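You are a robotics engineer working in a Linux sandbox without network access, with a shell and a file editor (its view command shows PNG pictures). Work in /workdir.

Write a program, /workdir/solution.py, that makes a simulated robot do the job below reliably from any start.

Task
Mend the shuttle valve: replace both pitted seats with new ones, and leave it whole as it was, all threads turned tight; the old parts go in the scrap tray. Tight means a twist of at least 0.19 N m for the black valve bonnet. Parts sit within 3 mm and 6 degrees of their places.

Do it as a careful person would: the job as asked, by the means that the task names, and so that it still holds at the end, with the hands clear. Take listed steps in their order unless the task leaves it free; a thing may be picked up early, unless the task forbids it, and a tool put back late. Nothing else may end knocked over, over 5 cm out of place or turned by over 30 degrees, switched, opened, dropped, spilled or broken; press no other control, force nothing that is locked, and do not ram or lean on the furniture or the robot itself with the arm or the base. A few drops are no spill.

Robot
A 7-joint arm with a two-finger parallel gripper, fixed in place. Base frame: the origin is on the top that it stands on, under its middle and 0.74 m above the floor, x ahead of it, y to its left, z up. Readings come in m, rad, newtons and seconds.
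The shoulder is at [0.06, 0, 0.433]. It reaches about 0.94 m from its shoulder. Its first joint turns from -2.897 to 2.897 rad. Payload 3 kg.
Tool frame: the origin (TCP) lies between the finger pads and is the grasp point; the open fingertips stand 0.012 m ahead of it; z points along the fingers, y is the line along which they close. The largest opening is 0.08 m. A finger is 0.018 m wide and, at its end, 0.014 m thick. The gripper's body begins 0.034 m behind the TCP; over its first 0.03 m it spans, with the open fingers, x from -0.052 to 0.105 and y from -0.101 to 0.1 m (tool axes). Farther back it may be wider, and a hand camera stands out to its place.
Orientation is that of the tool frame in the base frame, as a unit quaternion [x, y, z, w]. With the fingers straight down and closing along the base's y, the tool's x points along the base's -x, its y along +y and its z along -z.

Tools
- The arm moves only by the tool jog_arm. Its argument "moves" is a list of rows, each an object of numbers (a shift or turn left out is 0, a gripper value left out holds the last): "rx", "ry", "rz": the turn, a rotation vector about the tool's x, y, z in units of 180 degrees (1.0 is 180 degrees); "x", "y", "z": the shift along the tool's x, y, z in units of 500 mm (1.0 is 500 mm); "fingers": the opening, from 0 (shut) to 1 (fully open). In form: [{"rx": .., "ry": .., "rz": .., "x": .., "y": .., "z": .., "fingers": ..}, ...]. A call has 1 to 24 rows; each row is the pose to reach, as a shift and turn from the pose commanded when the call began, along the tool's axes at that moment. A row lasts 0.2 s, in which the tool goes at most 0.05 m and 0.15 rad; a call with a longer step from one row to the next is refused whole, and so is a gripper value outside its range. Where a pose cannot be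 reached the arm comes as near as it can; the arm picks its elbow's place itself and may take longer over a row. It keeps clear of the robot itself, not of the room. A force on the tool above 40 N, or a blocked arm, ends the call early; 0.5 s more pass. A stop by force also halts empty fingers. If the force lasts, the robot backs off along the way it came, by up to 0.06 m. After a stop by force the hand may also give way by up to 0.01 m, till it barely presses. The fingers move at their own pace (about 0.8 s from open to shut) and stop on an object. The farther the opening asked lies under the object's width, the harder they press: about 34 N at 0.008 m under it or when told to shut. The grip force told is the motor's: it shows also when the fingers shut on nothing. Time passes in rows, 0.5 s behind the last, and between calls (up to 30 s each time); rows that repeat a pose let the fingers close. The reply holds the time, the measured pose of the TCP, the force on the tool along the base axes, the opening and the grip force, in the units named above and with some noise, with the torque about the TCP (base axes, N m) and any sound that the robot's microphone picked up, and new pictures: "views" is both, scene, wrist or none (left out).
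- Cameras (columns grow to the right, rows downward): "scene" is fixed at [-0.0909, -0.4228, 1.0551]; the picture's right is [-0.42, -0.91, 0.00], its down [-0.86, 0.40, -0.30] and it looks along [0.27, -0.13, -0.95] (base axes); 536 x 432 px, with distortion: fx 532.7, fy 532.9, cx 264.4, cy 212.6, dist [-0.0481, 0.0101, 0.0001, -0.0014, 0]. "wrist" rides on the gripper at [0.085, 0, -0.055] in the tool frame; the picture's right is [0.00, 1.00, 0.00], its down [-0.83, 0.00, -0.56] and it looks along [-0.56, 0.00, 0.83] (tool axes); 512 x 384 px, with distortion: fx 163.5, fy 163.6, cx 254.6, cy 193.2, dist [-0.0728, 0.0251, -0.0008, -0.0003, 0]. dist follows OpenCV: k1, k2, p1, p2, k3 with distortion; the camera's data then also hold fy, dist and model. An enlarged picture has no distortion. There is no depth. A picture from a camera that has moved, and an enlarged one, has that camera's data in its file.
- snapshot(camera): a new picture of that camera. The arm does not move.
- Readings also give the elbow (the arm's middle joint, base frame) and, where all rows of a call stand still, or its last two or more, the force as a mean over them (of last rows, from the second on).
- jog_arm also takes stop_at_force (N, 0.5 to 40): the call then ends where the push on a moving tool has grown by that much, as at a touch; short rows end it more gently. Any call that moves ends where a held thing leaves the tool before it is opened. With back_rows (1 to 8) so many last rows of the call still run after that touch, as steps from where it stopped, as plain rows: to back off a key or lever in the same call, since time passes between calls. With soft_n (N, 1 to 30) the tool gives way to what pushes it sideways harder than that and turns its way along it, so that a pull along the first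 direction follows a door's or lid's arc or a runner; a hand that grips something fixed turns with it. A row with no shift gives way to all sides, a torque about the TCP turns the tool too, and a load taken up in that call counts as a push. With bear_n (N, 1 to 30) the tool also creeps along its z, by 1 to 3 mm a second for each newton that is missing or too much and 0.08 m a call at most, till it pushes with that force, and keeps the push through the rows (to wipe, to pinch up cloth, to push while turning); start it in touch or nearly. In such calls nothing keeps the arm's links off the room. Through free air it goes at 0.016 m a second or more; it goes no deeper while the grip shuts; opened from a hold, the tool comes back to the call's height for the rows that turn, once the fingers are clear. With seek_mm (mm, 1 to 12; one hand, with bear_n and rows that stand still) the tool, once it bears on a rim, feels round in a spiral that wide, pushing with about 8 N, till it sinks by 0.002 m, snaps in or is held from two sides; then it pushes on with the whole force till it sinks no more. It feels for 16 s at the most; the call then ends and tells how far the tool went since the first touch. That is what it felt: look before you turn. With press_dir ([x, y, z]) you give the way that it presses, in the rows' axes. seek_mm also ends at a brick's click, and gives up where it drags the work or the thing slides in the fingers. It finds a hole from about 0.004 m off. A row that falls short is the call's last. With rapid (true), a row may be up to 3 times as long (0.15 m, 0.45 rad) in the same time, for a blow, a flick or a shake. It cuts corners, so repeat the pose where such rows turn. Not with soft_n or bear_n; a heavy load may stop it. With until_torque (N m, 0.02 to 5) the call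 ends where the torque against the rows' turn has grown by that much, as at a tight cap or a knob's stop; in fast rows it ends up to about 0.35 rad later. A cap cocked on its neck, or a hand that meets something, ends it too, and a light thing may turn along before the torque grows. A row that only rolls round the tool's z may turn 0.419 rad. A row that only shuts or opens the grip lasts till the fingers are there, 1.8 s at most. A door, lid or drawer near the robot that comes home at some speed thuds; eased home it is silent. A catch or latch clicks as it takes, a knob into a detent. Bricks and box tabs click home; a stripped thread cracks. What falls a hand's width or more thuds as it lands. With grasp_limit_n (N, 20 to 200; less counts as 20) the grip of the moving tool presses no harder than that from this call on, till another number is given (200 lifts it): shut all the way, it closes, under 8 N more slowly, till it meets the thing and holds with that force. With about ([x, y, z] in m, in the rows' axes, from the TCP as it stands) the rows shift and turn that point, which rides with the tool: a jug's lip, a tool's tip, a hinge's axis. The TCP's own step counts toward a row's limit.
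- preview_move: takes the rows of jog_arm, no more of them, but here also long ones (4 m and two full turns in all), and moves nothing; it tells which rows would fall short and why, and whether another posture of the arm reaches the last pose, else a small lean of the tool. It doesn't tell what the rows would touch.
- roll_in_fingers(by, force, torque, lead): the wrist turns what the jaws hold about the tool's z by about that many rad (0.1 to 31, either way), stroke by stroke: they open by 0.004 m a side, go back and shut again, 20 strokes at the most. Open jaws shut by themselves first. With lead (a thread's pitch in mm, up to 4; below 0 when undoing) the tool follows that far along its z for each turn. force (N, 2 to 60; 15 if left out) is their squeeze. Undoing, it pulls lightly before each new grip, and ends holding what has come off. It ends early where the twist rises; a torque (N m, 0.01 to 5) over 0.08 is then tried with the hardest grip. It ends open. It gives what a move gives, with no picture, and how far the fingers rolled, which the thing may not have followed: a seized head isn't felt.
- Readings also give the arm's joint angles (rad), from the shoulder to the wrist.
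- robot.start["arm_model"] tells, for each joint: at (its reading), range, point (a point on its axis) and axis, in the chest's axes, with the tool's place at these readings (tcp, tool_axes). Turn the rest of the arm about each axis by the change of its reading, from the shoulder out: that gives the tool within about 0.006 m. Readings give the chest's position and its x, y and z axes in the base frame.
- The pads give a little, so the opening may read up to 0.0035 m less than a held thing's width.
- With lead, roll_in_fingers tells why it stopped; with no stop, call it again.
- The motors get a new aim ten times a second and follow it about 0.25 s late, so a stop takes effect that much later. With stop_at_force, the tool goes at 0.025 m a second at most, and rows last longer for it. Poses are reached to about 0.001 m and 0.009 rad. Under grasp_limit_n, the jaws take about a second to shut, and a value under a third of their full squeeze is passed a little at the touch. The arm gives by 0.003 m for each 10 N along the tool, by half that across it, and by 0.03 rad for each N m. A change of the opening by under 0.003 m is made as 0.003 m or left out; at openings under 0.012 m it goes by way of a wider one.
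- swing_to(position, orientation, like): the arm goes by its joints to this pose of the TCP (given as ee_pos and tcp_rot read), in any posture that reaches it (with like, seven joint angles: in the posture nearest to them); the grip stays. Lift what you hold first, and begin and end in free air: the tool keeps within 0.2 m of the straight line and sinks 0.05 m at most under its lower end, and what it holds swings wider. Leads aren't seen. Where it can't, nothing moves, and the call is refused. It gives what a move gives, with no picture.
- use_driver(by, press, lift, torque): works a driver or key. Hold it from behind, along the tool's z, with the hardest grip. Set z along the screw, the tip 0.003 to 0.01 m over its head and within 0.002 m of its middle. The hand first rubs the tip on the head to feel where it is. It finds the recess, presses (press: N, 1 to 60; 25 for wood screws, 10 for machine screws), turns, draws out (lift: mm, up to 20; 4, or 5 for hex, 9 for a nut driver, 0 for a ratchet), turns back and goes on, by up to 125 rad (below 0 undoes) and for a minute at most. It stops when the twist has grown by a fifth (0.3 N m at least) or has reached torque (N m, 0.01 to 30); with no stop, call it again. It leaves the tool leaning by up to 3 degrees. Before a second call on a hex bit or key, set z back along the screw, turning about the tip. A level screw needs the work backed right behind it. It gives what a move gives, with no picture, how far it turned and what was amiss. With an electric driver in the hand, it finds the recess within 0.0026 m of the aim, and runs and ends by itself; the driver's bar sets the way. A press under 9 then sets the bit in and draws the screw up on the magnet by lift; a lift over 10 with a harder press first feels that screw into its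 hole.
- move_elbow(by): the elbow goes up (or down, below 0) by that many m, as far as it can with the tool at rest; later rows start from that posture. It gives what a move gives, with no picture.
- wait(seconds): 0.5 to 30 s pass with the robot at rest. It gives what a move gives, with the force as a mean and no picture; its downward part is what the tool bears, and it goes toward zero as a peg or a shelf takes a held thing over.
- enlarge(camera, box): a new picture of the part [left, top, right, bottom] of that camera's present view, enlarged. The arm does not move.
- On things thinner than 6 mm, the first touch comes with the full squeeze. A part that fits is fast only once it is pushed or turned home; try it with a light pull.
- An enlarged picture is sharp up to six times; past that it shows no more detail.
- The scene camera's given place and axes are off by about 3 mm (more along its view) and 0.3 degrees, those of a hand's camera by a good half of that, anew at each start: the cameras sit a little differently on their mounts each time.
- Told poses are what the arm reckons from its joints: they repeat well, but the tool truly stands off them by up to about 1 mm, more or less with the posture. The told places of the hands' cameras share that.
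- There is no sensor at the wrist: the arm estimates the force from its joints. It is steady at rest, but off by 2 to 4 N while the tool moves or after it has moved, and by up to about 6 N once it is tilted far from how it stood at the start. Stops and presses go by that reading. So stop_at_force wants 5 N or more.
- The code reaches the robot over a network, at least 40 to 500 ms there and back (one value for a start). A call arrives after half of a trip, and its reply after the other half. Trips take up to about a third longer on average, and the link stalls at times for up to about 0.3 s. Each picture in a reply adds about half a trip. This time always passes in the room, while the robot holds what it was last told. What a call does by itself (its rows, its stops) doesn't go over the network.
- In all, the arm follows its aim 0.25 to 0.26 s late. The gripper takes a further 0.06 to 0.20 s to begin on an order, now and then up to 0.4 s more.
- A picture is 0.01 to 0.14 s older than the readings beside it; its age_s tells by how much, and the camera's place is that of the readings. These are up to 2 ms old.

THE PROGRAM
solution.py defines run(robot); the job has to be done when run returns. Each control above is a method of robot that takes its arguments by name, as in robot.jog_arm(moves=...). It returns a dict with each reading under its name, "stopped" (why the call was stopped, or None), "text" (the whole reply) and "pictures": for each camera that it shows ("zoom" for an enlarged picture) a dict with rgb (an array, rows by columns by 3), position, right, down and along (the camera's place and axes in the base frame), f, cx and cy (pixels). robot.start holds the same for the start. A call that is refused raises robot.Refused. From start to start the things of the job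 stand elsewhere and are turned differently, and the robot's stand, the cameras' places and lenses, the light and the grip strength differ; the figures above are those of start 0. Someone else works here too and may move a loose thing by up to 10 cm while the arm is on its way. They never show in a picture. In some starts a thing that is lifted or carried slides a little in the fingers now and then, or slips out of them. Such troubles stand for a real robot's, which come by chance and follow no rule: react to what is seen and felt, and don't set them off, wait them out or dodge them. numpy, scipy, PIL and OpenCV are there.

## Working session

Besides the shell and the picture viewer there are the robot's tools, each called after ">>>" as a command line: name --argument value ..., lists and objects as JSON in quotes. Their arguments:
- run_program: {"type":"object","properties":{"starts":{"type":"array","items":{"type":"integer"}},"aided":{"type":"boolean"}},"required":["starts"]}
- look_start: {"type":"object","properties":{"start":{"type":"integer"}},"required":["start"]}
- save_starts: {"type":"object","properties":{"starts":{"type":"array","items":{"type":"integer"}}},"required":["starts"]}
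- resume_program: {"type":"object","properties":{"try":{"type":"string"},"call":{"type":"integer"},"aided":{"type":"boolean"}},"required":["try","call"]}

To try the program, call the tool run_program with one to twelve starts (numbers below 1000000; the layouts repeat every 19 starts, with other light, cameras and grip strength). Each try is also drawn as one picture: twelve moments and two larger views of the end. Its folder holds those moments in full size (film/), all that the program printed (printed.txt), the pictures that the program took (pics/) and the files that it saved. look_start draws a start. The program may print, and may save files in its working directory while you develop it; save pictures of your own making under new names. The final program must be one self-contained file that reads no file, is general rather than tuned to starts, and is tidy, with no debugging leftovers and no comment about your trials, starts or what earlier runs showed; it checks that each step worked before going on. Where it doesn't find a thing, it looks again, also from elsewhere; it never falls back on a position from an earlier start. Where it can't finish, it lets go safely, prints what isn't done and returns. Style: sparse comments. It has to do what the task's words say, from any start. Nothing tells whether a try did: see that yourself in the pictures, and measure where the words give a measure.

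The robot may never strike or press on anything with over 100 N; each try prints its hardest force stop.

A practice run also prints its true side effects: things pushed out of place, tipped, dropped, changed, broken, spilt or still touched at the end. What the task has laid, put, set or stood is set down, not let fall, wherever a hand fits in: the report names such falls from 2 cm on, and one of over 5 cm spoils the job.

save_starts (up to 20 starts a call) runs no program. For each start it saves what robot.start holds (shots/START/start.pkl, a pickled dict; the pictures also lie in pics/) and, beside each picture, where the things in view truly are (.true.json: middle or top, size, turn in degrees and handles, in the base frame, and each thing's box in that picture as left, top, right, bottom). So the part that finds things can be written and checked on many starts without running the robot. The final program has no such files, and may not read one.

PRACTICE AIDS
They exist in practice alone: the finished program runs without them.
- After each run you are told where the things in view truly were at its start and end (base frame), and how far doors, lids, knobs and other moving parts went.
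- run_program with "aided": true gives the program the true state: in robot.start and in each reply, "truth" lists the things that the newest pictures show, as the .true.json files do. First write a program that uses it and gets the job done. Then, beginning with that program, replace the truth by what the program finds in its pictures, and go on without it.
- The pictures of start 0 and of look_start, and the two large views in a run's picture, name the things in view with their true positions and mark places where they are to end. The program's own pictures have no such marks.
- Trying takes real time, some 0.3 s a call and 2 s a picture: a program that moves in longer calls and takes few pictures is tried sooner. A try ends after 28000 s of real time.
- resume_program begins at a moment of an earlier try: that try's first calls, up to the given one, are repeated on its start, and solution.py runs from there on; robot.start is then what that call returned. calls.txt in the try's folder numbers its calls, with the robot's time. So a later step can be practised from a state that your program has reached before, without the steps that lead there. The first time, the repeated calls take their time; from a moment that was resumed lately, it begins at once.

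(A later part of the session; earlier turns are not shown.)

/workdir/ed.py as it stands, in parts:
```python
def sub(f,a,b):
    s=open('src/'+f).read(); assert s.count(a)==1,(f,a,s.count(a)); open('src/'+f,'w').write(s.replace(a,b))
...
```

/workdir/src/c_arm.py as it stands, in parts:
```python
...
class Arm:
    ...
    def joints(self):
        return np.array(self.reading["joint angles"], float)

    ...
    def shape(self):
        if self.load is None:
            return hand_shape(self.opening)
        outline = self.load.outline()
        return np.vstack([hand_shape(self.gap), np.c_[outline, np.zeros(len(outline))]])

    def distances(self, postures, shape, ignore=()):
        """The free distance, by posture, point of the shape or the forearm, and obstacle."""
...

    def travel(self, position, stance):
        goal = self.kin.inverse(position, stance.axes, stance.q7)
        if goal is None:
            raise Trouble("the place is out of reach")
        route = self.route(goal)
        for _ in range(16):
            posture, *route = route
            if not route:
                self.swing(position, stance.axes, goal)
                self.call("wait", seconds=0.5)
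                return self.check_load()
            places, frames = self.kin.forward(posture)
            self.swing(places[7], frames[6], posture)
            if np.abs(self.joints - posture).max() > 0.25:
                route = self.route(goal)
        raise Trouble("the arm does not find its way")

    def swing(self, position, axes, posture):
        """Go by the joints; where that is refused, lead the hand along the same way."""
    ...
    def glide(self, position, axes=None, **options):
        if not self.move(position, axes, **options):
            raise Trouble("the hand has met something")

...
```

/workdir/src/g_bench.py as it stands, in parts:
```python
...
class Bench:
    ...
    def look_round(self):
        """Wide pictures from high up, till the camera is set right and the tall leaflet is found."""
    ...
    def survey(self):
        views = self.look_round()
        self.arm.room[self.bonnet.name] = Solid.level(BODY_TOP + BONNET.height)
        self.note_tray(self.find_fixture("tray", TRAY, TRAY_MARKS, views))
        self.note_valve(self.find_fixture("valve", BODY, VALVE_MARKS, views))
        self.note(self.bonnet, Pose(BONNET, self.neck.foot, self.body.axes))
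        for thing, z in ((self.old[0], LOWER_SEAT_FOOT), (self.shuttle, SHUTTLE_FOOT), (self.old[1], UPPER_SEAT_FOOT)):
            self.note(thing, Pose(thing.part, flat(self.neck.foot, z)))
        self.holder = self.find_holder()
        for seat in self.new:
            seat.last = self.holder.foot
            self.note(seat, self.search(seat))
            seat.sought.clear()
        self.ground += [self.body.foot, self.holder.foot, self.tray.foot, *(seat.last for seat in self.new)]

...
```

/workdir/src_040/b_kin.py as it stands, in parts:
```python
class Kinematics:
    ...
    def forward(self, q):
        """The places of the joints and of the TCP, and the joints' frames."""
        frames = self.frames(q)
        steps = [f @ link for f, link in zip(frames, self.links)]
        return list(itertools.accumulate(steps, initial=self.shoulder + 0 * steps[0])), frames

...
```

```bash
cd /workdir && cat src/h_job.py; cat src/a_head.py
```

```text
# Where a part goes: the place of its foot, the height of the rim that it passes, the poses that show the line
# to it, and how far it settles by its own weight.
Socket = collections.namedtuple("Socket", "foot rim guides drop", defaults=[0.0])


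# A planned grasp: the part's pose and the grip on it, the stance, the fingertips' lowest height and their opening.
Grasp = collections.namedtuple("Grasp", "pose grip stance floor opening")


def grip_point(pose, grip, axes, floor):
    """Where the TCP goes for that grip, the fingertips clear of the floor and the palm clear of the part."""
    reach = TIP * abs(axes[2, 2]) + 0.009 * abs(axes[2, 0])
    point = pose.at(grip.height if pose.askew else grip.height + reach - TIP)
    point = flat(point, max(point[2], floor + reach + 0.0015))
    return point + axes[:, 2] * min(((pose.outline() - point) @ axes[:, 2]).min() + 0.03, 0)


def above(point, floor):
    """The point, raised till what rests on that floor hangs clear of the things about."""
    return point + max(CARRY_HEIGHT - floor, 0.09) * UP


class Hand:
    """Picks, carries and sets down."""

    def __init__(self, arm, bench):
        self.arm, self.bench, self.holding = arm, bench, None

    def best_grasp(self, thing, options, lifts=(0.0,)):
        """The best grasp among the options (pose, grip, yaw, leans), as low and as wide open as there is room for."""
        for lift, play in [(lifts[0], 0.02)] + [(lift, 0.008) for lift in lifts]:
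            found = []
            for pose, grip, yaw, leans in options:
                across, floor = rot_z(yaw)[:, 1], max(pose.base[2], 0) + lift
                width = np.ptp(pose.outline() @ across) if pose.askew else grip.width
                opening = min(width + play, FULL_OPEN)
                shape = np.vstack([hand_shape(opening), hand_shape(grip.width if pose.askew else opening)])

                def points(axes):
                    point = grip_point(pose, grip, axes, floor)
                    return [point, above(point, floor)]

                for cost, stance in self.arm.stances(points, shape, [yaw], leans, [thing.name])[:1]:
                    cost += 100 * abs(grip.height - options[0][1].height) + 20 * abs(leans[0]) * (not pose.askew)
                    cost += 5 * (not self.bench.shows(pose, flat(pose.middle, pose.peak + 0.03), stance.axes))
                    found.append((cost, Grasp(pose, grip, stance, floor, opening)))
            if found:
                return sorted(found, key=lambda item: item[0])[thing.misses % len(found)][1]
        return None

    def upright_grasp(self, thing, grip):
        yaws = thing.pose.yaw + YAWS[::6] if thing.part is BONNET else YAWS
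        for leans in ((0,), (-0.15, 0.15, 0.3), (0.45, -0.3, 0.6)):
            grasp = self.best_grasp(thing, [(thing.pose, grip, yaw, leans) for yaw in yaws], (0.0, 0.008))
            if grasp:
                return grasp
        return None

    def raising_grasp(self, thing, pose):
        """A grasp with the hand leaning along a fallen part, so that it can turn the part upright."""
        ends = (pose, pose.flipped()) if pose.tilt > 1.3 and pose.part is not BONNET else (pose,)
        options = [(end, RAISING_GRIPS[pose.part], end.yaw + math.pi, min(end.tilt, 0.74) - np.array([0, 0.06, 0.12]))
                   for end in ends]
        return self.best_grasp(thing, options)

    def clearing_grasp(self, thing):
        """Any grasp of a fallen part: by its flanks or its ends, and askew if need be, as the jaws square it up."""
        pose, part = thing.pose, thing.part
        grips = list(itertools.product(FLANK_GRIPS[part], (0, math.pi)))
        if pose.tilt > 1.3 and part is not BONNET:
            grips += [(Grip(part.height, part.height / 2), side) for side in (-math.pi / 2, math.pi / 2)]
        for lifts, skews, leans in itertools.product(((0, 0.35), (0.65, 0.95)), ((0,), (-0.25, 0.25), (-0.5, 0.5)),
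                                                     ((0, 0.2, -0.2), (0.4, -0.36, 0.6, 0.75))):
            options = [(pose, grip, pose.yaw + side + skew, leans) for grip, side in grips for skew in skews]
            grasp = self.best_grasp(thing, options, np.array(lifts) * min(part.radius, 0.012))
            if grasp:
                return grasp
        return None

    def any_grasp(self, thing, for_neck=False):
        if thing.pose.askew:
            return self.clearing_grasp(thing)
        pose, neck = thing.pose, self.bench.neck
        in_neck = apart(pose.middle, neck.foot) < 0.006 and pose.foot[2] < neck.peak
        by_top = thing.part is SEAT and (in_neck or for_neck)
        return self.upright_grasp(thing, SEAT_TOP if by_top else GRIPS[thing.part])

    def pick(self, thing, grasp):
        """Grip the thing and lift it; tells whether it was there to be gripped."""
        arm, bench = self.arm, self.bench
        if not grasp or thing.misses > 6:
            raise Trouble(f"the hand cannot get at the {thing.name}")
        pose, grip, stance, floor, opening = grasp
        thing.misses += 1
        hover, top = above(grip_point(pose, grip, stance.axes, floor), floor), pose.peak
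        arm.fingers(max(opening, grip.width + 0.02))
        arm.travel(hover, stance)
        for reach, height in ((0.015, hover[2]), (0.004, top + 0.03)):
            if pose:
                arm.glide(flat(grip_point(pose, grip, stance.axes, floor), height))
                pose = bench.sight(pose, reach) if bench.shows(pose, arm.position, arm.axes) else pose
        if pose:
            axes = stance.turned(wrap(pose.yaw - grasp.pose.yaw) * (pose.askew or thing.part is BONNET)).axes
            point = grip_point(pose, grip, axes, floor)
            arm.opening = opening
            arm.glide(flat(point, top + 0.02), axes)
            goal = arm.aim + flat(point - arm.position, point[2] - arm.aim[2])
            if arm.feel(goal, step=0.003) or arm.position[2] < goal[2] + 0.002:
                arm.fingers(0.0)
                if arm.grips(grip.width):
                    self.lift(thing, pose.turned(math.remainder(arm.yaw - pose.yaw, math.pi / 2) * pose.askew))
                    return True
                arm.fingers(opening)
        arm.glide(flat(arm.aim, hover[2]))
        bench.note(thing, None)
        return False

    def lift(self, thing, pose):
        arm = self.arm
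        across = arm.axes[:, 1]
        pose = pose.flipped() if pose.axis @ arm.axes[:, 2] > 0 and pose.part is not BONNET else pose
        arm.hold(pose.moved(across * (across @ (arm.position - pose.middle))))
        self.holding = thing
        self.bench.note(thing, None)
        clear = above(arm.aim, pose.base[2])
        if not arm.feel(arm.aim + 0.015 * UP, force=12):
            raise Trouble(f"the {thing.name} is stuck")
        thing.misses = 0
        arm.glide(clear, step=0.012)

    def hand_place(self, point, axes):
        """Where the TCP is when the load, held with these axes, rests on that point."""
        return point - self.arm.load.moved(0.0, axes).base

    def ways_to_put(self, point, leans, **options):
        def points(axes):
            place = self.hand_place(point, axes)
            return [place, above(place, point[2])]

        return self.arm.stances(points, hand_shape(self.arm.width + 0.014), leans=leans, **options)

    def upright_lean(self):
        x, _, z = self.arm.load.axis
        lean = math.atan2(x, -z)
        return lean if abs(lean) > 0.015 else 0.0

    def carry(self, point, stance):
        self.arm.travel(above(self.hand_place(point, stance.axes), point[2]), stance)

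    def bottom(self):
        held = self.arm.held
        return held.foot if held.tilt < 0.06 else held.base

    def lower(self, point, rim, slack=0.0025, seek=False):
        """Bring the load down past the rim's height onto that point; tells whether it got there."""
        arm = self.arm
        arm.glide(arm.aim + flat(point, rim + 0.008) - self.bottom(), step=0.012)
        goal = arm.aim + point - self.bottom()
        if arm.feel(goal + 0.0025 * UP, step=0.002):
            arm.move(goal - 0.0003 * UP, step=0.0007, stop_at_force=6)
        if seek and point[2] + slack < self.bottom()[2] < rim + 0.002:
            arm.seek()
        return self.bottom()[2] < point[2] + slack

    def let_go(self, thing, point):
        """Open, rise, and look whether the thing rests on that point."""
        arm, held = self.arm, self.arm.held
        pose = resting(thing.part, point, held.yaw, math.pi / 2 if held.lying else 0.0)
        arm.load, thing.last = None, point
        arm.fingers(arm.width + 0.014)
        arm.glide(flat(arm.aim, max(pose.peak + 0.035, arm.aim[2] + 0.02)), step=0.012)
        self.bench.note(thing, self.bench.sight(pose, 0.012 if held.askew else 0.008))
        arm.glide(above(flat(arm.aim, pose.peak), point[2]))

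    def ways_aside(self, thing, point):
        """Stances that stand the load on that point or, failing that, lay it there ready for raising."""
        upright = math.pi / 2 if abs(self.arm.load.axis[1]) > 0.7 else self.upright_lean()
        if abs(upright) < 0.39:
            return self.ways_to_put(point, [upright])
        if thing.part is SEAT and abs(upright) < 0.98:
            leans = [math.copysign(lean, upright) for lean in (0.39, 0.33, 0.27) if abs(upright) - lean < 0.62]
            return self.ways_to_put(point, leans)
        level = np.clip(upright - math.copysign(math.pi / 2, upright), -0.36, 0.7)

        def handy(stance):
            lying = resting(thing.part, point, self.arm.load.moved(0.0, stance.axes).yaw, math.pi / 2)
            return self.raising_grasp(thing, lying)

        return itertools.islice((way for way in self.ways_to_put(point, [level]) if handy(way[1])), 1)

    def bare_spots(self, thing):
        """Carry the load over one bare spot of the bench after another."""
        for point in self.bench.free_spots(thing.last):
            for _, stance in itertools.islice(self.ways_aside(thing, point), 1):
                self.carry(point, stance)
                self.bench.look_at_load()
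                if self.bench.is_bare(point):
                    yield point, stance
        raise Trouble(f"there is no free place for the {thing.name}")

    def set_aside(self, thing):
        for point, _ in self.bare_spots(thing):
            if self.lower(point, 0.012):
                return self.let_go(thing, point)
            self.arm.glide(above(self.arm.aim, self.bottom()[2]))

    def tip_out(self, thing):
        """Turn the load mouth down just over the bench, so that what is in it slides out; gives the spot."""
        arm, leans = self.arm, np.clip(self.upright_lean(), -0.36, 0.7) * np.array([1, 0.5, 0])
        for point, stance in self.bare_spots(thing):
            for _, steep in self.ways_to_put(point, leans, yaws=[stance.yaw]):
                for lean in np.linspace(stance.lean, steep.lean, 6):
                    axes = tool_axes(stance.yaw, lean)
                    arm.glide(self.hand_place(point + 0.005 * UP, axes), axes, step=0.012)
                arm.glide(above(arm.aim, 0.0), step=0.012)
                return point

    def insert(self, thing, socket):
        """Put the held thing upright into or onto its socket."""
        arm, bench = self.arm, self.bench
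        foot, misses = socket.foot, 0
        for _ in range(6):
            ways = self.ways_to_put(foot, [self.upright_lean()], ignore=bench.stacked(foot))
            if not ways:
                raise Trouble(f"the {thing.name} cannot be brought to its place")
            self.carry(foot, ways[4 * misses % len(ways)][1])
            arm.glide(arm.aim + flat(foot, socket.rim + 0.03) - arm.held.foot)
            bench.look_at_load()
            if arm.held.tilt < 0.035:
                seen = next(filter(None, (bench.sight(guide, 0.006) for guide in socket.guides)), None)
                if seen and self.lower(flat(seen.foot, foot[2] + socket.drop), socket.rim, seek=True):
                    return self.let_go(thing, flat(seen.foot, foot[2]))
                misses += 1
            arm.glide(above(arm.aim, self.bottom()[2]), step=0.012)
        raise Trouble(f"the {thing.name} would not go into its place")

    def tray_spot(self):
        """The handiest free point of the tray's floor, in the tray's frame, and the stance for it."""
        tray, options = self.bench.tray, []
        taken = [thing.pose.middle for thing in self.bench.things if thing.pose]
        spots = [p for p in grid(span(0.048, 0.012), span(0.028, 0.014), [TRAY_FLOOR, TRAY_FLOOR + 0.012])
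                 if apart(taken, tray.world(p)).min() > 0.028]

        def awkwardness(spot):
            x, y, z = np.abs(spot)
            return self.arm.kin.stretch(tray.world(spot)) + abs(x - 0.03) / 4 + y / 2 + 50 * z

        for spot in sorted(spots, key=awkwardness):
            leans = (0, 0.15, -0.15, 0.3, 0.45, 0.6, 0.75)
            found = self.ways_to_put(tray.world(spot), leans, yaws=tray.yaw + YAWS[::3])
            if options and spot[2] > options[0][1][2]:
                break
            options += [(cost, spot, stance) for cost, stance in found[:1]]
            if len(options) > 5 or (options and options[-1][0] < 2):
                break
        if not options:
            raise Trouble("there is no room in the tray")
        return min(options, key=lambda option: option[0])[1:]

    def discard(self, thing):
        """Set the held thing down in the tray."""
        bench = self.bench
        for _ in range(5):
            (spot, stance), planned = self.tray_spot(), bench.tray
            self.carry(planned.world(spot), stance)
            here = self.arm.aim
            bench.look_at_load()
            bench.find_tray()
            if apart(bench.tray.outline(), planned.outline()).max() < 0.006 and np.allclose(here, self.arm.aim):
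                point = bench.tray.world(spot)
                if self.lower(point, bench.tray.peak, 0.004):
                    return self.let_go(thing, flat(point, TRAY_FLOOR))
                self.arm.glide(above(self.arm.aim, self.bottom()[2]))
        raise Trouble(f"the {thing.name} cannot be put in the tray")

    def withdraw(self):
        """Put down what is held, open the fingers and lift the hand clear."""
        arm = self.arm
        with contextlib.suppress(Trouble):
            if arm.load and arm.feel(above(arm.aim, self.bottom()[2]), force=12):
                self.set_aside(self.holding)
        with contextlib.suppress(Trouble):
            if arm.load:
                arm.move(arm.aim - self.bottom()[2] * UP, step=0.002, stop_at_force=6)
        arm.load = None
        with contextlib.suppress(Trouble):
            if arm.opening < arm.gap - 0.002:
                arm.fingers(min(arm.gap + 0.014, FULL_OPEN), grasp_limit_n=200)
            arm.feel(flat(arm.aim, max(arm.aim[2], 0.2)), force=12)


class Spanner:
    """Turns the bonnet by its flats, stroke by stroke."""

    def __init__(self, arm, bench):
        self.arm, self.bench = arm, bench

    def reach(self, side):
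        """Lower the open fingers round the flats, at that end of a stroke; tells whether the bonnet was there."""
        arm, bench = self.arm, self.bench
        pose = bench.bonnet.pose
        point = pose.at(BONNET_HEX.height)
        middle = arm.stance(lambda axes: [point, point + 0.08 * UP], hand_shape(0.056), yaws=pose.yaw + YAWS[::6],
                            turns=(0, -1.3, 1.3), ignore=bench.stacked(point))
        stance = middle.turned(side * STROKE / 2)
        arm.fingers(0.056)
        arm.travel(pose.top + 0.06 * UP, stance)
        for reach in (0.012, 0.004):
            pose = bench.sight(pose, reach)
            bench.note(bench.bonnet, pose)
            if not pose:
                return False
            arm.glide(pose.top + 0.025 * UP, stance.turned(math.remainder(pose.yaw - stance.yaw, math.pi / 3)).axes)
        if not arm.feel(pose.at(BONNET_HEX.height), step=0.003):
            raise Trouble("the fingers do not pass the bonnet")
        return True

    def turn(self, angle):
        """Turn the bonnet, and follow its thread as far as that goes."""
        arm, bonnet = self.arm, self.bench.bonnet
        height = bonnet.pose.foot[2]
        rise = (np.clip(height + angle / math.tau * PITCH, BODY_TOP, LOOSE_BONNET_FOOT) - height) * UP
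        self.bench.note(bonnet, bonnet.pose.moved(rise).turned(angle))
        arm.glide(arm.aim + rise, rot_z(angle) @ arm.aim_axes)

    def grip(self, after_turning=0.0, **options):
        arm = self.arm
        turns = np.linspace(0, after_turning, 7) if after_turning else []
        path = [(arm.aim, rot_z(turn) @ arm.aim_axes, 0.054) for turn in (*turns, after_turning)]
        if not arm.play(path + [(*path[-1][:2], 0.0)], **options) or not arm.grips(BONNET_HEX.width):
            raise Trouble("the fingers do not hold the bonnet")

    def comes_off(self):
        """Try the bonnet with a light pull."""
        arm = self.arm
        rest, height = arm.aim, arm.position[2]
        if arm.move(rest + 0.005 * UP, step=0.001) and arm.position[2] > height + 0.002:
            return True
        arm.glide(rest)
        return False

    def unscrew(self):
        """Turn the bonnet till it comes away; gives its pose in the fingers."""
        arm, bonnet = self.arm, self.bench.bonnet
        self.grip()
        free = bonnet.pose.foot[2] > LOOSE_BONNET_FOOT - 0.003 and self.comes_off()
        for stroke in range(MOST_STROKES):
            if free:
                return Pose(BONNET, arm.position - BONNET_HEX.height * UP, rot_z(arm.yaw))
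            if stroke:
                self.grip(-STROKE)
            loose = bonnet.pose.foot[2] > LOOSE_BONNET_FOOT - 0.0008
            self.turn(STROKE)
            free = loose and self.comes_off()
        raise Trouble("the bonnet does not come off")

    def screw_down(self):
        """Turn till the flats wedge the jaws apart, which takes well over the twist asked."""
        arm = self.arm
        self.grip(grasp_limit_n=20)
        flats = arm.gap
        for _ in range(MOST_STROKES):
            pieces = 1 if self.bench.bonnet.pose.foot[2] > BODY_TOP + 0.0012 else 14
            for _ in range(pieces):
                self.turn(-STROKE / pieces)
                if arm.gap > flats + 0.0012:
                    return
            self.grip(STROKE)
        raise Trouble("the bonnet does not get tight")


# A goal: what it is, a test whether it is met, and a step towards it.
Goal = collections.namedtuple("Goal", "words met step")


class Job:
    def __init__(self, robot):
        self.arm = Arm(robot)
        self.bench = Bench(self.arm, Eyes(robot, self.arm))
        self.hand, self.spanner = Hand(self.arm, self.bench), Spanner(self.arm, self.bench)
        self.task, self.tight = "finding the things", False

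    def review(self):
        """Bring the places up to date; a part that is not to be seen may be in or under the bonnet."""
        hand, bonnet = self.hand, self.bench.bonnet
        try:
            self.bench.review()
        except Unseen as unseen:
            if bonnet.pose and self.bench.on_bench(bonnet.pose):
                raising = bonnet.pose.askew and hand.raising_grasp(bonnet, bonnet.pose)
                if hand.pick(bonnet, raising or hand.any_grasp(bonnet)):
                    unseen.thing.last = bonnet.last = hand.tip_out(bonnet)
            raise

    def achieve(self, goals):
        """Work at the first goal that is not met, finding lost things again, till all are met."""
        bench, troubles = self.bench, collections.Counter()
        for _ in range(12 * len(goals)):
            try:
                self.review()
                goal = next((goal for goal in goals if not goal.met()), None)
                if not goal:
                    return
                self.task = goal.words
                goal.step()
            except Lost as lost:
                self.hand.holding.last = flat(lost.where)
                self.hand.withdraw()
                bench.doubt(lost.where)
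            except (Trouble, self.arm.robot.Refused):
                troubles[self.task] += 1
                if troubles[self.task] > 3:
                    raise
                self.hand.withdraw()
                bench.doubt(bench.neck.foot)
        raise Trouble("the parts do not stay in their places")

    def off_valve(self, thing):
        return apart(thing.pose.middle, self.bench.neck.foot) > 0.09

    def on_valve(self, thing, z):
        return not thing.pose.askew and np.linalg.norm(thing.pose.foot - flat(self.bench.neck.foot, z)) < 0.004

    def take(self, thing, grasp):
        """Pick the thing up, or first move what is in the way; tells whether the thing is held."""
        bench = self.bench
        others = bench.lids(thing)
        if not grasp and not others:
            others = [other for other in bench.things if other is not thing and bench.on_bench(other.pose)
                      and apart(other.pose.middle, thing.pose.middle) < 0.05 + other.pose.peak]
        if not others:
            return self.hand.pick(thing, grasp)
        other = max(others, key=lambda other: other.pose.peak)
        if self.hand.pick(other, self.hand.any_grasp(other)):
            self.hand.set_aside(other)
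        return False

    def bonnet_off(self):
        bench, hand, bonnet = self.bench, self.hand, self.bench.bonnet

        def step():
            if apart(bonnet.pose.middle, bench.neck.foot) > 0.015 or bonnet.pose.askew:
                if self.take(bonnet, hand.any_grasp(bonnet)):
                    hand.set_aside(bonnet)
            elif self.spanner.reach(-1):
                bench.note_valve(bench.body.moved(flat(bonnet.pose.foot - bench.body.foot)))
                hand.lift(bonnet, self.spanner.unscrew())
                hand.set_aside(bonnet)

        return Goal("taking the bonnet off", lambda: self.off_valve(bonnet), step)

    def shuttle_out(self):
        hand, shuttle, holder = self.hand, self.bench.shuttle, self.bench.holder

        def step():
            askew = shuttle.pose.askew
            if not self.take(shuttle, hand.any_grasp(shuttle)):
                return
            if askew:
                hand.set_aside(shuttle)
            else:
                hand.insert(shuttle, Socket(holder.at(HOLDER_FLOOR), holder.peak, [holder]))

        return Goal("taking the shuttle out", lambda: self.off_valve(shuttle), step)

    def scrapped(self, seat):
        def step():
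            if self.take(seat, self.hand.any_grasp(seat)):
                self.hand.discard(seat)

        return Goal(f"putting the {seat.name} in the tray", lambda: self.bench.in_tray(seat.pose), step)

    def fitted(self, thing, z, under=None):
        hand, neck = self.hand, self.bench.neck

        def step():
            raising = thing.pose.askew and thing.misses < 2 and hand.raising_grasp(thing, thing.pose)
            direct = not thing.pose.askew or (raising and thing.part is not SEAT and thing.pose.base[2] < BODY_TOP)
            if not self.take(thing, raising or hand.any_grasp(thing, for_neck=not under)):
                return
            base = under.pose if under else neck
            if not direct:
                hand.set_aside(thing)
            elif thing.part is BONNET:
                hand.insert(thing, Socket(flat(neck.foot, z), base.peak, [neck, base], drop=0.002))
            else:
                hand.insert(thing, Socket(flat(neck.foot, z), base.peak, [base]))

        return Goal(f"fitting the {thing.name}", lambda: self.on_valve(thing, z), step)

    def tightened(self):
        arm, bench = self.arm, self.bench

        def step():
            if not self.spanner.reach(1):
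                return
            loose = bench.bonnet.pose
            self.spanner.screw_down()
            shut = Pose(BONNET, flat(loose.foot, BODY_TOP), rot_z(arm.yaw))
            arm.fingers(0.056, grasp_limit_n=200)
            arm.glide(arm.aim + 0.055 * UP)
            bench.note(bench.bonnet, bench.sight(shut))
            self.tight = bench.bonnet.pose is not None and bench.bonnet.pose.foot[2] < BODY_TOP + 0.002
            arm.glide(arm.aim + 0.05 * UP)

        return Goal("turning the bonnet tight", lambda: self.tight, step)

    def mend(self):
        bench = self.bench
        bench.survey()
        (old_lower, old_upper), (lower, upper) = bench.old, bench.new
        self.achieve([self.bonnet_off(), self.scrapped(old_upper), self.shuttle_out(), self.scrapped(old_lower)])
        self.achieve([self.fitted(lower, LOWER_SEAT_FOOT), self.fitted(bench.shuttle, SHUTTLE_FOOT, lower),
                      self.fitted(upper, UPPER_SEAT_FOOT, bench.shuttle),
                      self.fitted(bench.bonnet, LOOSE_BONNET_FOOT, upper)])
        self.achieve([self.tightened()])
        bench.doubt(bench.tray.foot)
        self.achieve([self.scrapped(old_upper), self.scrapped(old_lower)])


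def run(robot):
    job = Job(robot)
    try:
        job.mend()
        print("The valve is mended.")
    except (Trouble, robot.Refused) as trouble:
        print(f"Not done, from {job.task} on: {trouble}.")
        with contextlib.suppress(robot.Refused):
            job.hand.withdraw()
"""Mend the shuttle valve: open it, swap both seats, close it and turn it tight."""
import collections
import contextlib
import itertools
import math

import cv2
import numpy as np
from scipy import ndimage
from scipy.spatial import ConvexHull
from scipy.spatial.transform import Rotation

UP = np.array([0.0, 0.0, 1.0])
TIP = 0.012
FULL_OPEN = 0.08
CARRY_HEIGHT = 0.11
YAWS = np.radians(np.arange(0, 360, 10))


class Trouble(Exception):
    """A step did not work."""


class Lost(Trouble):
    """The held part has left the fingers."""

    def __init__(self, where):
        super().__init__("a part slipped out of the fingers")
        self.where = where


class Unseen(Trouble):
    """A thing was sought all over the bench in vain."""

    def __init__(self, thing):
        super().__init__(f"the {thing.name} is not to be seen")
        self.thing = thing


def wrap(angle):
    return (angle + math.pi) % math.tau - math.pi


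def unit(v):
    return v / np.maximum(np.linalg.norm(v, axis=-1, keepdims=True), 1e-12)


def rot_z(angle):
    angle = np.asarray(angle, float)
    m = np.zeros(angle.shape + (3, 3))
    m[..., 0, 0] = m[..., 1, 1] = np.cos(angle)
    m[..., 1, 0] = np.sin(angle)
    m[..., 0, 1] = -m[..., 1, 0]
    m[..., 2, 2] = 1
    return m


def rot_y(angle):
    return rot_z(angle)[..., [1, 2, 0], :][..., [1, 2, 0]]


def tool_axes(yaw, lean=0.0):
    """Fingers down, the camera's side towards yaw; a positive lean raises that side."""
    return rot_z(yaw + math.pi) @ rot_y(math.pi + lean)


def grid(*axes):
    return np.stack(np.meshgrid(*axes, indexing="ij"), -1).reshape(-1, len(axes))


def span(reach, step):
    count = math.ceil(reach / step)
    return np.arange(-count, count + 1) * step


def ring(radius, z, count=24):
    a = np.arange(count) * math.tau / count
    return np.stack([radius * np.cos(a), radius * np.sin(a), np.full(count, z)], -1)


def flat(point, z=0.0):
    return np.array([point[0], point[1], z])


def apart(a, b):
    return np.linalg.norm(np.asarray(a)[..., :2] - np.asarray(b)[..., :2], axis=-1)
```

```bash
cd /workdir && cat src/b_kin.py; cat src/x_dbg.py src/x_run.py; cat t_first.py | head -40; cat t_clear.py | head -30
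```

```text
class Kinematics:
    """The arm as a chain of turns about z, y, z, y, z, y, z."""

    def __init__(self, start):
        model = start["arm_model"]
        points = np.array(model["point"] + [model["tcp"]]) + start["chest position"]
        frames = self.frames(np.array(model["at"]))
        self.shoulder = points[0]
        self.links = [f.T @ d for f, d in zip(frames, np.diff(points, axis=0))]
        self.low, self.high = np.array(model["range"]).T

    @staticmethod
    def frames(q):
        turns = [(rot_y if i % 2 else rot_z)(q[..., i]) for i in range(7)]
        return list(itertools.accumulate(turns, np.matmul))

    def forward(self, q):
        """The places of the joints and of the TCP, and the joints' frames."""
        frames = self.frames(q)
        steps = [f @ link for f, link in zip(frames, self.links)]
        return list(itertools.accumulate(steps, initial=self.shoulder + 0 * steps[0])), frames

    def margin(self, q):
        return np.minimum(q - self.low, self.high - q).min(-1)

    def azimuth(self, point):
        return math.atan2(point[1] - self.shoulder[1], point[0] - self.shoulder[0])

    def stretch(self, points):
        """How far the points lie outside the ring in which the arm works at ease."""
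        radius = apart(points, self.shoulder)
        return np.abs(radius - np.clip(radius, 0.4, 0.63))

    def swivel(self, q):
        """How far the elbow leans out of the upright plane through shoulder and wrist."""
        places, _ = self.forward(q)
        line, elbow = unit(places[5] - self.shoulder), places[3] - self.shoulder
        return math.asin(min(abs(unit(np.cross(UP, line)) @ unit(elbow - line * (line @ elbow))), 1))

    def inverse(self, position, axes, q7, near=None):
        """The joint angles for a pose with the last joint at q7, or None."""
        upper, fore = self.links[1] + self.links[2], self.links[3]
        hand = axes @ rot_z(-q7)
        reach = position - hand @ (self.links[5] + self.links[6]) - self.shoulder
        a, b = np.linalg.norm(upper), np.linalg.norm(fore)
        bend = (reach @ reach - a * a - b * b) / (2 * a * b)
        if abs(bend) > 0.985:
            return None
        q4 = math.acos(bend) + math.atan2(upper[0], upper[2]) - math.atan2(fore[0], fore[2])
        along = (rot_y(-q4) @ upper + fore)[2]
        x, y, z = hand.T @ reach
        if abs(along) >= math.hypot(x, z):
            return None
        swing = math.acos(along / math.hypot(x, z))
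        q6 = wrap(-swing - math.atan2(x, z))
        q5 = math.atan2(y, math.hypot(x, z) * math.sin(swing))
        m = hand @ rot_y(-q6) @ rot_z(-q5) @ rot_y(-q4)
        q1, q2, q3 = math.atan2(m[1, 2], m[0, 2]), math.acos(min(m[2, 2], 1)), math.atan2(m[2, 1], -m[2, 0])
        options = [(q1, q2, q3), (wrap(q1 + math.pi), -q2, wrap(q3 + math.pi))]
        if q2 < 0.02:
            q1 = self.azimuth(position) if near is None else near[0]
            options = [(q1, 0.0, wrap(math.atan2(m[1, 0], m[0, 0]) - q1))]
        options = [np.array([*o, q4, q5, q6, q7]) for o in options]
        options = [q for q in options if self.margin(q) > 0.02]
        key = (lambda q: abs(q[2])) if near is None else (lambda q: np.abs(q - near).sum())
        return min(options, key=key, default=None)


class Solid:
    """A convex obstacle, given by its bounding planes in a frame that stands on the bench."""

    def __init__(self, origin, yaw, planes):
        planes = np.array(planes, float)
        self.normals = planes[:, :3] @ rot_z(yaw).T
        self.offsets = planes[:, 3] + self.normals @ flat(origin)

    @classmethod
    def box(cls, origin, yaw, xs, ys, top, extra=()):
        sides = [(-1, 0, 0, -xs[0]), (1, 0, 0, xs[1]), (0, -1, 0, -ys[0]), (0, 1, 0, ys[1])]
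        return cls(origin, yaw, [*sides, (0, 0, 1, top), *extra])

    @classmethod
    def post(cls, origin, radius, top):
        return cls(origin, 0.0, [(*n, radius) for n in ring(1, 0, 8)] + [(0, 0, 1, top)])

    @classmethod
    def level(cls, top):
        return cls((0, 0), 0.0, [(0, 0, 1, top)])

    def distance(self, points):
        return (points @ self.normals.T - self.offsets).max(-1)


def hand_shape(opening):
    """Points on the gripper in the tool frame, each with the room that it needs."""
    side = opening / 2
    fingers = [(x, s * (side + y), z, 0.001) for x in (-0.009, 0.009) for s in (-1, 1)
               for y, z in ((0, TIP), (0.014, TIP), (0.018, -0.01), (0.03, -0.032))]
    body = grid((-0.052, -0.024, 0.004, 0.034), np.linspace(-0.101, 0.101, 11), (-0.034, -0.11), (0.003,))
    camera = grid((0.058, 0.082, 0.105), (-0.028, 0, 0.028), (-0.034, -0.085), (0.005,))
    wrist = [(0, 0, z, 0.065) for z in (-0.13, -0.19, -0.25)]
    return np.vstack([fingers, body, camera, wrist])


import pickle
_LOG=open('trace.txt','w')
def say(*a): print(*a,file=_LOG,flush=True)
class Spy:
    def __init__(s, robot):
        s._r = robot; s.start = robot.start; s.Refused = robot.Refused; s.log = []; s.tag=''; s.last=robot.start; s.n=0
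        s.things = robot.start.get('truth')
    def __getattr__(s, name):
        def f(**kw):
            try: r = getattr(s._r, name)(**kw)
            except s.Refused as e:
                say('   REFUSED', name, e); raise
            s.n+=1
            if r.get('truth') is not None and r.get('pictures'): s.things = r['truth']
            if 'ee_pos' in r:
                s.last=r
                extra=[l[:110] for l in r['text'].split('\n') if not l.startswith(('time_s','ee_pos','tcp_rot','force:','moment:','finger_gap','grasp_force','joint angles','elbow','chest','joints allow','mean','stopped','stops so far'))]
                say('  #%d'%s.n,name[:5],'t',r['time_s'],r['ee_pos'],'F',r['force'],'Mz',r['moment'][2],'g',r['finger_gap'],'q',np.round(r['joint angles'],2).tolist(),(r['stopped'] or '')[:60],extra or '')
            for k,p in (r.get('pictures') or {}).items():
                p=dict(p); p['rgb']=cv2.imencode('.png',p['rgb'])[1]
                s.log.append(dict(n=s.n,tag=s.tag,cam=kw.get('camera',k),zoom=k=='zoom',pic=p,truth=r.get('truth'),reading={a:s.last[a] for a in('ee_pos','tcp_rot','finger_gap','joint angles','time_s')}))
            return r
        return f
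    def save(s): pickle.dump(s.log,open('log.pkl','wb'))
_NAMES={id(v):k for k,v in list(globals().items()) if isinstance(v,Part)}
_match=match; _SPY=[]
def match(picture,guesses,reach,freedoms,screens=(),**k):
    r=_match(picture,guesses,reach,freedoms,screens,**k); g=guesses[len(guesses)//2]
    m=silhouette(picture,r.outline(),0); c=picture.rgb[m].T+8
    say('     match',_NAMES.get(id(g.part)),'sup %.2f'%r.support,'foot',(r.foot*1e3).round(1).tolist(),'d',((r.middle-g.middle)*1e3).round(1).tolist(),'tilt %.1f yaw %.1f'%(math.degrees(r.tilt),math.degrees(r.yaw)),'g/b %.2f'%(np.median(c[1]/c[2]) if m.any() else 0),'ANY' if len(guesses)>30 else '')
    if _SPY and _SPY[0].log: _SPY[0].log[-1].setdefault('fits',[]).append(dict(part=_NAMES.get(id(g.part)),foot=r.foot,axes=r.axes,support=r.support,guess=(g.foot,g.axes),cam=picture.position,cam_axes=picture.axes,pts=r.edges(picture,screens).points,screens=[(_NAMES.get(id(s.part)),s.foot,s.axes) for s in screens],n=len(guesses),reach=reach))
    return r
def _wrap(cls,name,loud=False):
    f=getattr(cls,name)
    def g(self,*a,**k):
        say('==',name,*[getattr(x,'name','') for x in a])
        try:
            r=f(self,*a,**k)
            if name in('is_bare','calibrate'): say('   ->',r)
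            if name=='search' and _SPY[0].last['time_s']>100: p=r; print('found',a[0].name,(p.middle*1e3).round().tolist(),'tilt',round(math.degrees(p.tilt)),'#',_SPY[0].n)
            return r
        except Trouble as e:
            if not getattr(e,'told',0): say('!!',name,e); print('!!',name,*[getattr(x,'name','') for x in a][:1],e,'#',_SPY[0].n); e.told=1
            raise
    setattr(cls,name,g)
for _n in 'pick insert let_go lower discard set_aside withdraw tip_out'.split(): _wrap(Hand,_n)
for _n in 'reach unscrew screw_down'.split(): _wrap(Spanner,_n)
for _n in 'survey search inspect doubt find_fixture is_bare'.split(): _wrap(Bench,_n)
_wrap(Eyes,'calibrate')
_fl=fit_leaflet
def fit_leaflet(v,g):
    r=_fl(v,g); say('   leaflet %.2f'%r[0],r[1].round(3),round(math.degrees(r[2]))); return r
_run=run
def run(robot):
    robot=Spy(robot); _SPY[:]=[robot]
    try: _run(robot)
    finally: robot.save()
from t_plan import *
import glob
for f in sorted(glob.glob('shots/*/start.pkl'),key=lambda f:int(f.split('/')[1])):
    k=int(f.split('/')[1])
    if len(sys.argv)>1 and str(k) not in sys.argv[1:]: continue
    rb=Fake(k); job=Job(rb); b=job.bench; arm=job.arm; b.eyes.overview=lambda:None; arm.room['leaflet']=Solid.level(.27)
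    q0=arm.joints; p0=arm.position; W=[]; sw=rb.swing_to
    def s2(**kw): W.append(np.round(kw['like'],2).tolist()); return sw(**kw)
    rb.swing_to=s2
    next(b.overviews(None)); print(k,k%19,p0.round(2),q0.round(2),'->',arm.position.round(2),W)
from t_plan import *
import glob
R=[]
for f in glob.glob('shots/*/start.pkl'):
    k=int(f.split('/')[1]); arm=Arm(Fake(k)); d=arm.distances([arm.joints],arm.shape())[0]
    R.append((d[:,2].min().round(3),k,k%19,int(d[:,2].argmin()),arm.position.round(2).tolist(),arm.joints.round(2).tolist(),round(arm.kin.swivel(arm.joints),2)))
print(len(R))
for r in sorted(R)[:12]: print(*r)
print('min z',min(r[4][2] for r in R))
```

```bash
cd /workdir && ls runs | tail -5; ls runs/051*; cat runs/051*/printed.txt 2>/dev/null || cat runs/051*/*/printed.txt; python t_clear.py
```

```text
046_start320
046_start438
047_start320
048_start320
051_start320
calls.txt
film
film.png
pics
printed.txt
solution.py
trace.txt
jog [-0.36  0.38  0.53] [ 0.41 -1.18  1.18  1.69  1.11  1.89  1.71] -0.017
swing [-0.44  0.13  0.94] [ 1.22 -0.93  0.78  1.46  0.74  1.16  1.73] 0.091
swing [-0.2  -0.02  1.26] [ 2.   -0.67  0.39  1.23  0.43  0.44  1.71] 0.114
swing [-0.02  0.02  1.34] [ 2.87 -0.4   0.01  1.    0.05 -0.3   1.67] 0.061
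swing [0.01 0.06 1.34] [ 2.34 -0.4   0.04  1.    0.13 -0.3   1.57] 0.069
swing [0.05 0.08 1.34] [ 1.83 -0.4   0.05  0.99  0.19 -0.29  1.46] 0.064
swing [0.09 0.07 1.34] [ 1.32 -0.4   0.07  0.98  0.26 -0.3   1.35] 0.069
swing [0.19 0.5  1.15] [ 1.33 -0.13 -0.01  1.17  0.16  0.35  0.9 ] 0.1
swing [0.27 0.67 0.74] [1.23 0.14 0.03 1.36 0.09 0.98 0.44] 0.11
swing [0.28 0.54 0.4 ] [ 1.13  0.41  0.08  1.54 -0.02  1.63  0.02] 0.151
81
-0.09 320 16 136 [-0.16, 0.34, 0.43] [1.25, -0.61, 0.81, 2.48, 0.47, 1.15, 1.76] 0.51
-0.038 438 1 133 [-0.13, 0.47, 0.42] [1.01, -0.19, 0.91, 2.23, 0.18, 1.03, 1.82] 0.17
-0.03 434 16 133 [-0.07, 0.44, 0.39] [1.05, -0.31, 0.78, 2.41, 0.26, 0.96, 1.65] 0.23
-0.028 662 16 130 [-0.18, 0.52, 0.39] [2.2, 0.1, -0.19, 2.04, 0.02, 1.0, 1.99] 0.02
-0.024 514 1 133 [-0.01, 0.41, 0.35] [0.86, -0.42, 0.88, 2.57, 0.42, 0.89, 1.42] 0.34
-0.02 776 16 133 [-0.07, 0.41, 0.37] [1.3, -0.31, 0.57, 2.54, 0.22, 0.88, 1.71] 0.18
-0.019 16 16 133 [-0.09, 0.4, 0.35] [1.49, -0.26, 0.44, 2.57, 0.15, 0.81, 1.82] 0.12
-0.017 590 1 136 [-0.07, 0.38, 0.4] [1.55, -0.44, 0.32, 2.57, 0.16, 0.99, 1.76] 0.16
-0.013 719 16 133 [-0.07, 0.4, 0.34] [1.38, -0.26, 0.5, 2.59, 0.18, 0.8, 1.75] 0.13
-0.012 814 16 133 [-0.06, 0.41, 0.34] [1.34, -0.27, 0.53, 2.59, 0.19, 0.8, 1.72] 0.14
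-0.004 400 1 133 [0.0, 0.42, 0.38] [1.01, -0.39, 0.69, 2.51, 0.29, 0.96, 1.48] 0.27
0.003 436 18 130 [-0.04, 0.48, 0.4] [0.87, -0.19, 0.87, 2.3, 0.18, 0.97, 1.63] 0.16
min z 0.32
```

```bash
cd /workdir && export OMP_NUM_THREADS=1 OPENBLAS_NUM_THREADS=1 && python - <<'P'
from ed import *
sub('c_arm.py','''    def travel(self, position, stance):
''','''    def unhook(self):
        """If the forearm is bent round the mast, draw the hand back and bring the arm past it upright."""
        if self.distances([self.joints], self.shape()).min() > -0.06:
            return
        self.glide(self.aim + (-0.2, 0.04, 0.1))
        for bends in ((2.85, -0.4, 0, 1, 0, -0.3), (1.2, -0.4, 0, 1, 0, -0.3), (1.2, 0.05, 0, 1.75, 0, 1.34)):
            for posture in np.linspace(self.joints, [*bends, self.joints[6]], 4)[1:]:
                places, frames = self.kin.forward(posture)
                self.swing(places[7], frames[6], posture)

    def travel(self, position, stance):
''')
sub('g_bench.py','''        views = self.look_round()
''','''        self.arm.unhook()
        views = self.look_round()
''')
P
./build.sh debug && timeout 500 python t_plan.py 2>&1 | tail -5; cat src/f_eye.py
```

```text
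19 of 19 max time 13
def pad_edges(gap):
    """The outline of the dark finger pads, in the tool frame."""
    x, front, back, half = 0.00825, 0.01015, -0.00545, gap / 2
    lines = []
    for s in (-1, 1):
        inner, outer, side = s * (half + 0.002), s * (half + 0.0075), s * (half + 0.00945)
        lines += [((x, inner, front), (x, outer, front)), ((-x, inner, back), (-x, outer, back)),
                  ((x, side, front - 0.002), (x, side, back + 0.002))]
    return segments(lines, 0.0005)


def camera_error(picture, position, axes, gap):
    """The shift and turn (tool frame) that correct the hand camera's place, and how surely the pads tell them."""
    points, tangents = pad_edges(gap)
    edges = Edges(picture, points @ axes.T + position, tangents @ axes.T)
    steps = span(0.007, 0.0007)
    shifts = grid(steps, steps, steps)
    coarse = shifts[edges.scores(picture.edge_map(2), shifts).argmax()]
    edges.points = edges.points + coarse
    freedoms = shifting(*np.eye(3) * 0.003) + turning(0.005 * picture.axes[2])
    fine, turn, support = edges.refine(picture.position, freedoms)
    return -(coarse + fine) @ axes, axes.T @ turn.T @ axes, support


class Eyes:
    """The cameras; the one on the hand is placed from the tool, on which it rides."""

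    def __init__(self, robot, arm):
        self.robot, self.arm = robot, arm
        self.scene, self.wrist = (Picture(robot.start["pictures"][name]) for name in ("scene", "wrist"))
        self.mount, self.mount_axes = (self.wrist.position - arm.position) @ arm.axes, self.wrist.axes @ arm.axes
        self.twist = np.eye(3)

    def placed(self, picture):
        axes = self.arm.axes
        picture.position = self.arm.position + axes @ self.mount
        picture.axes = picture.axes @ (axes @ self.twist @ axes.T).T
        return picture

    def zoom(self, point, radius):
        """An enlarged picture of a ball round the point."""
        self.wrist.axes = self.mount_axes @ self.arm.axes.T
        camera = self.placed(self.wrist)
        pixels = camera.project(point + radius * unit(grid(*[(-1.0, 0.0, 1.0)] * 3)))
        low, high = pixels.min(0), pixels.max(0)
        size = camera.size * np.clip(((high - low) / camera.size).max(), 1 / 6, 0.9)
        corner = np.clip((low + high - size) / 2, 0, camera.size - size)
        box = [int(round(v)) for v in (*corner, *(corner + size))]
        return self.placed(Picture(self.robot.enlarge(camera="wrist", box=box)["pictures"]["zoom"]))

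    def calibrate(self):
        """Find the hand camera's true place from the pads; tells whether they showed clearly."""
        arm = self.arm
        picture = self.zoom(arm.position, 0.3 * arm.gap + 0.017)
        shift, turn, support = camera_error(picture, arm.position, arm.axes, arm.gap)
        if support > 0.75:
            self.mount, self.twist = self.mount + shift, turn @ self.twist
        return support > 0.75

    def fingers(self):
        half = self.arm.gap * 500
        shape = Part(prisms=[(rectangle(9, 8, y=s * (half + 8)), -40, 11) for s in (-1, 1)])
        return Pose(shape, self.arm.position, self.arm.axes)

    def overview(self):
        """A wide picture from the hand, less what the hand and its load hide."""
        arm, picture = self.arm, self.placed(Picture(self.robot.snapshot(camera="wrist")["pictures"]["wrist"]))
        half, pieces = arm.gap / 2, []
        for side in (-1, 1):
            pad = grid((-0.012, 0.012), side * (half + np.array([-0.001, 0.018])), (0.013, -0.005))
            root = grid((-0.013, 0.013), side * (half + np.array([0.014, 0.04])), [-0.036])
            pieces += [pad, np.vstack([pad[1::2], root])]
        pieces += [] if arm.load is None else [arm.load.outline()]
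        hidden = np.any([silhouette(picture, piece @ arm.axes.T + arm.position) for piece in pieces], 0)
        palm = picture.project(arm.position + arm.axes @ (0.03, 0, -0.034))
        hidden[int(palm[1]):] = True
        return Overview(picture, hidden)
```

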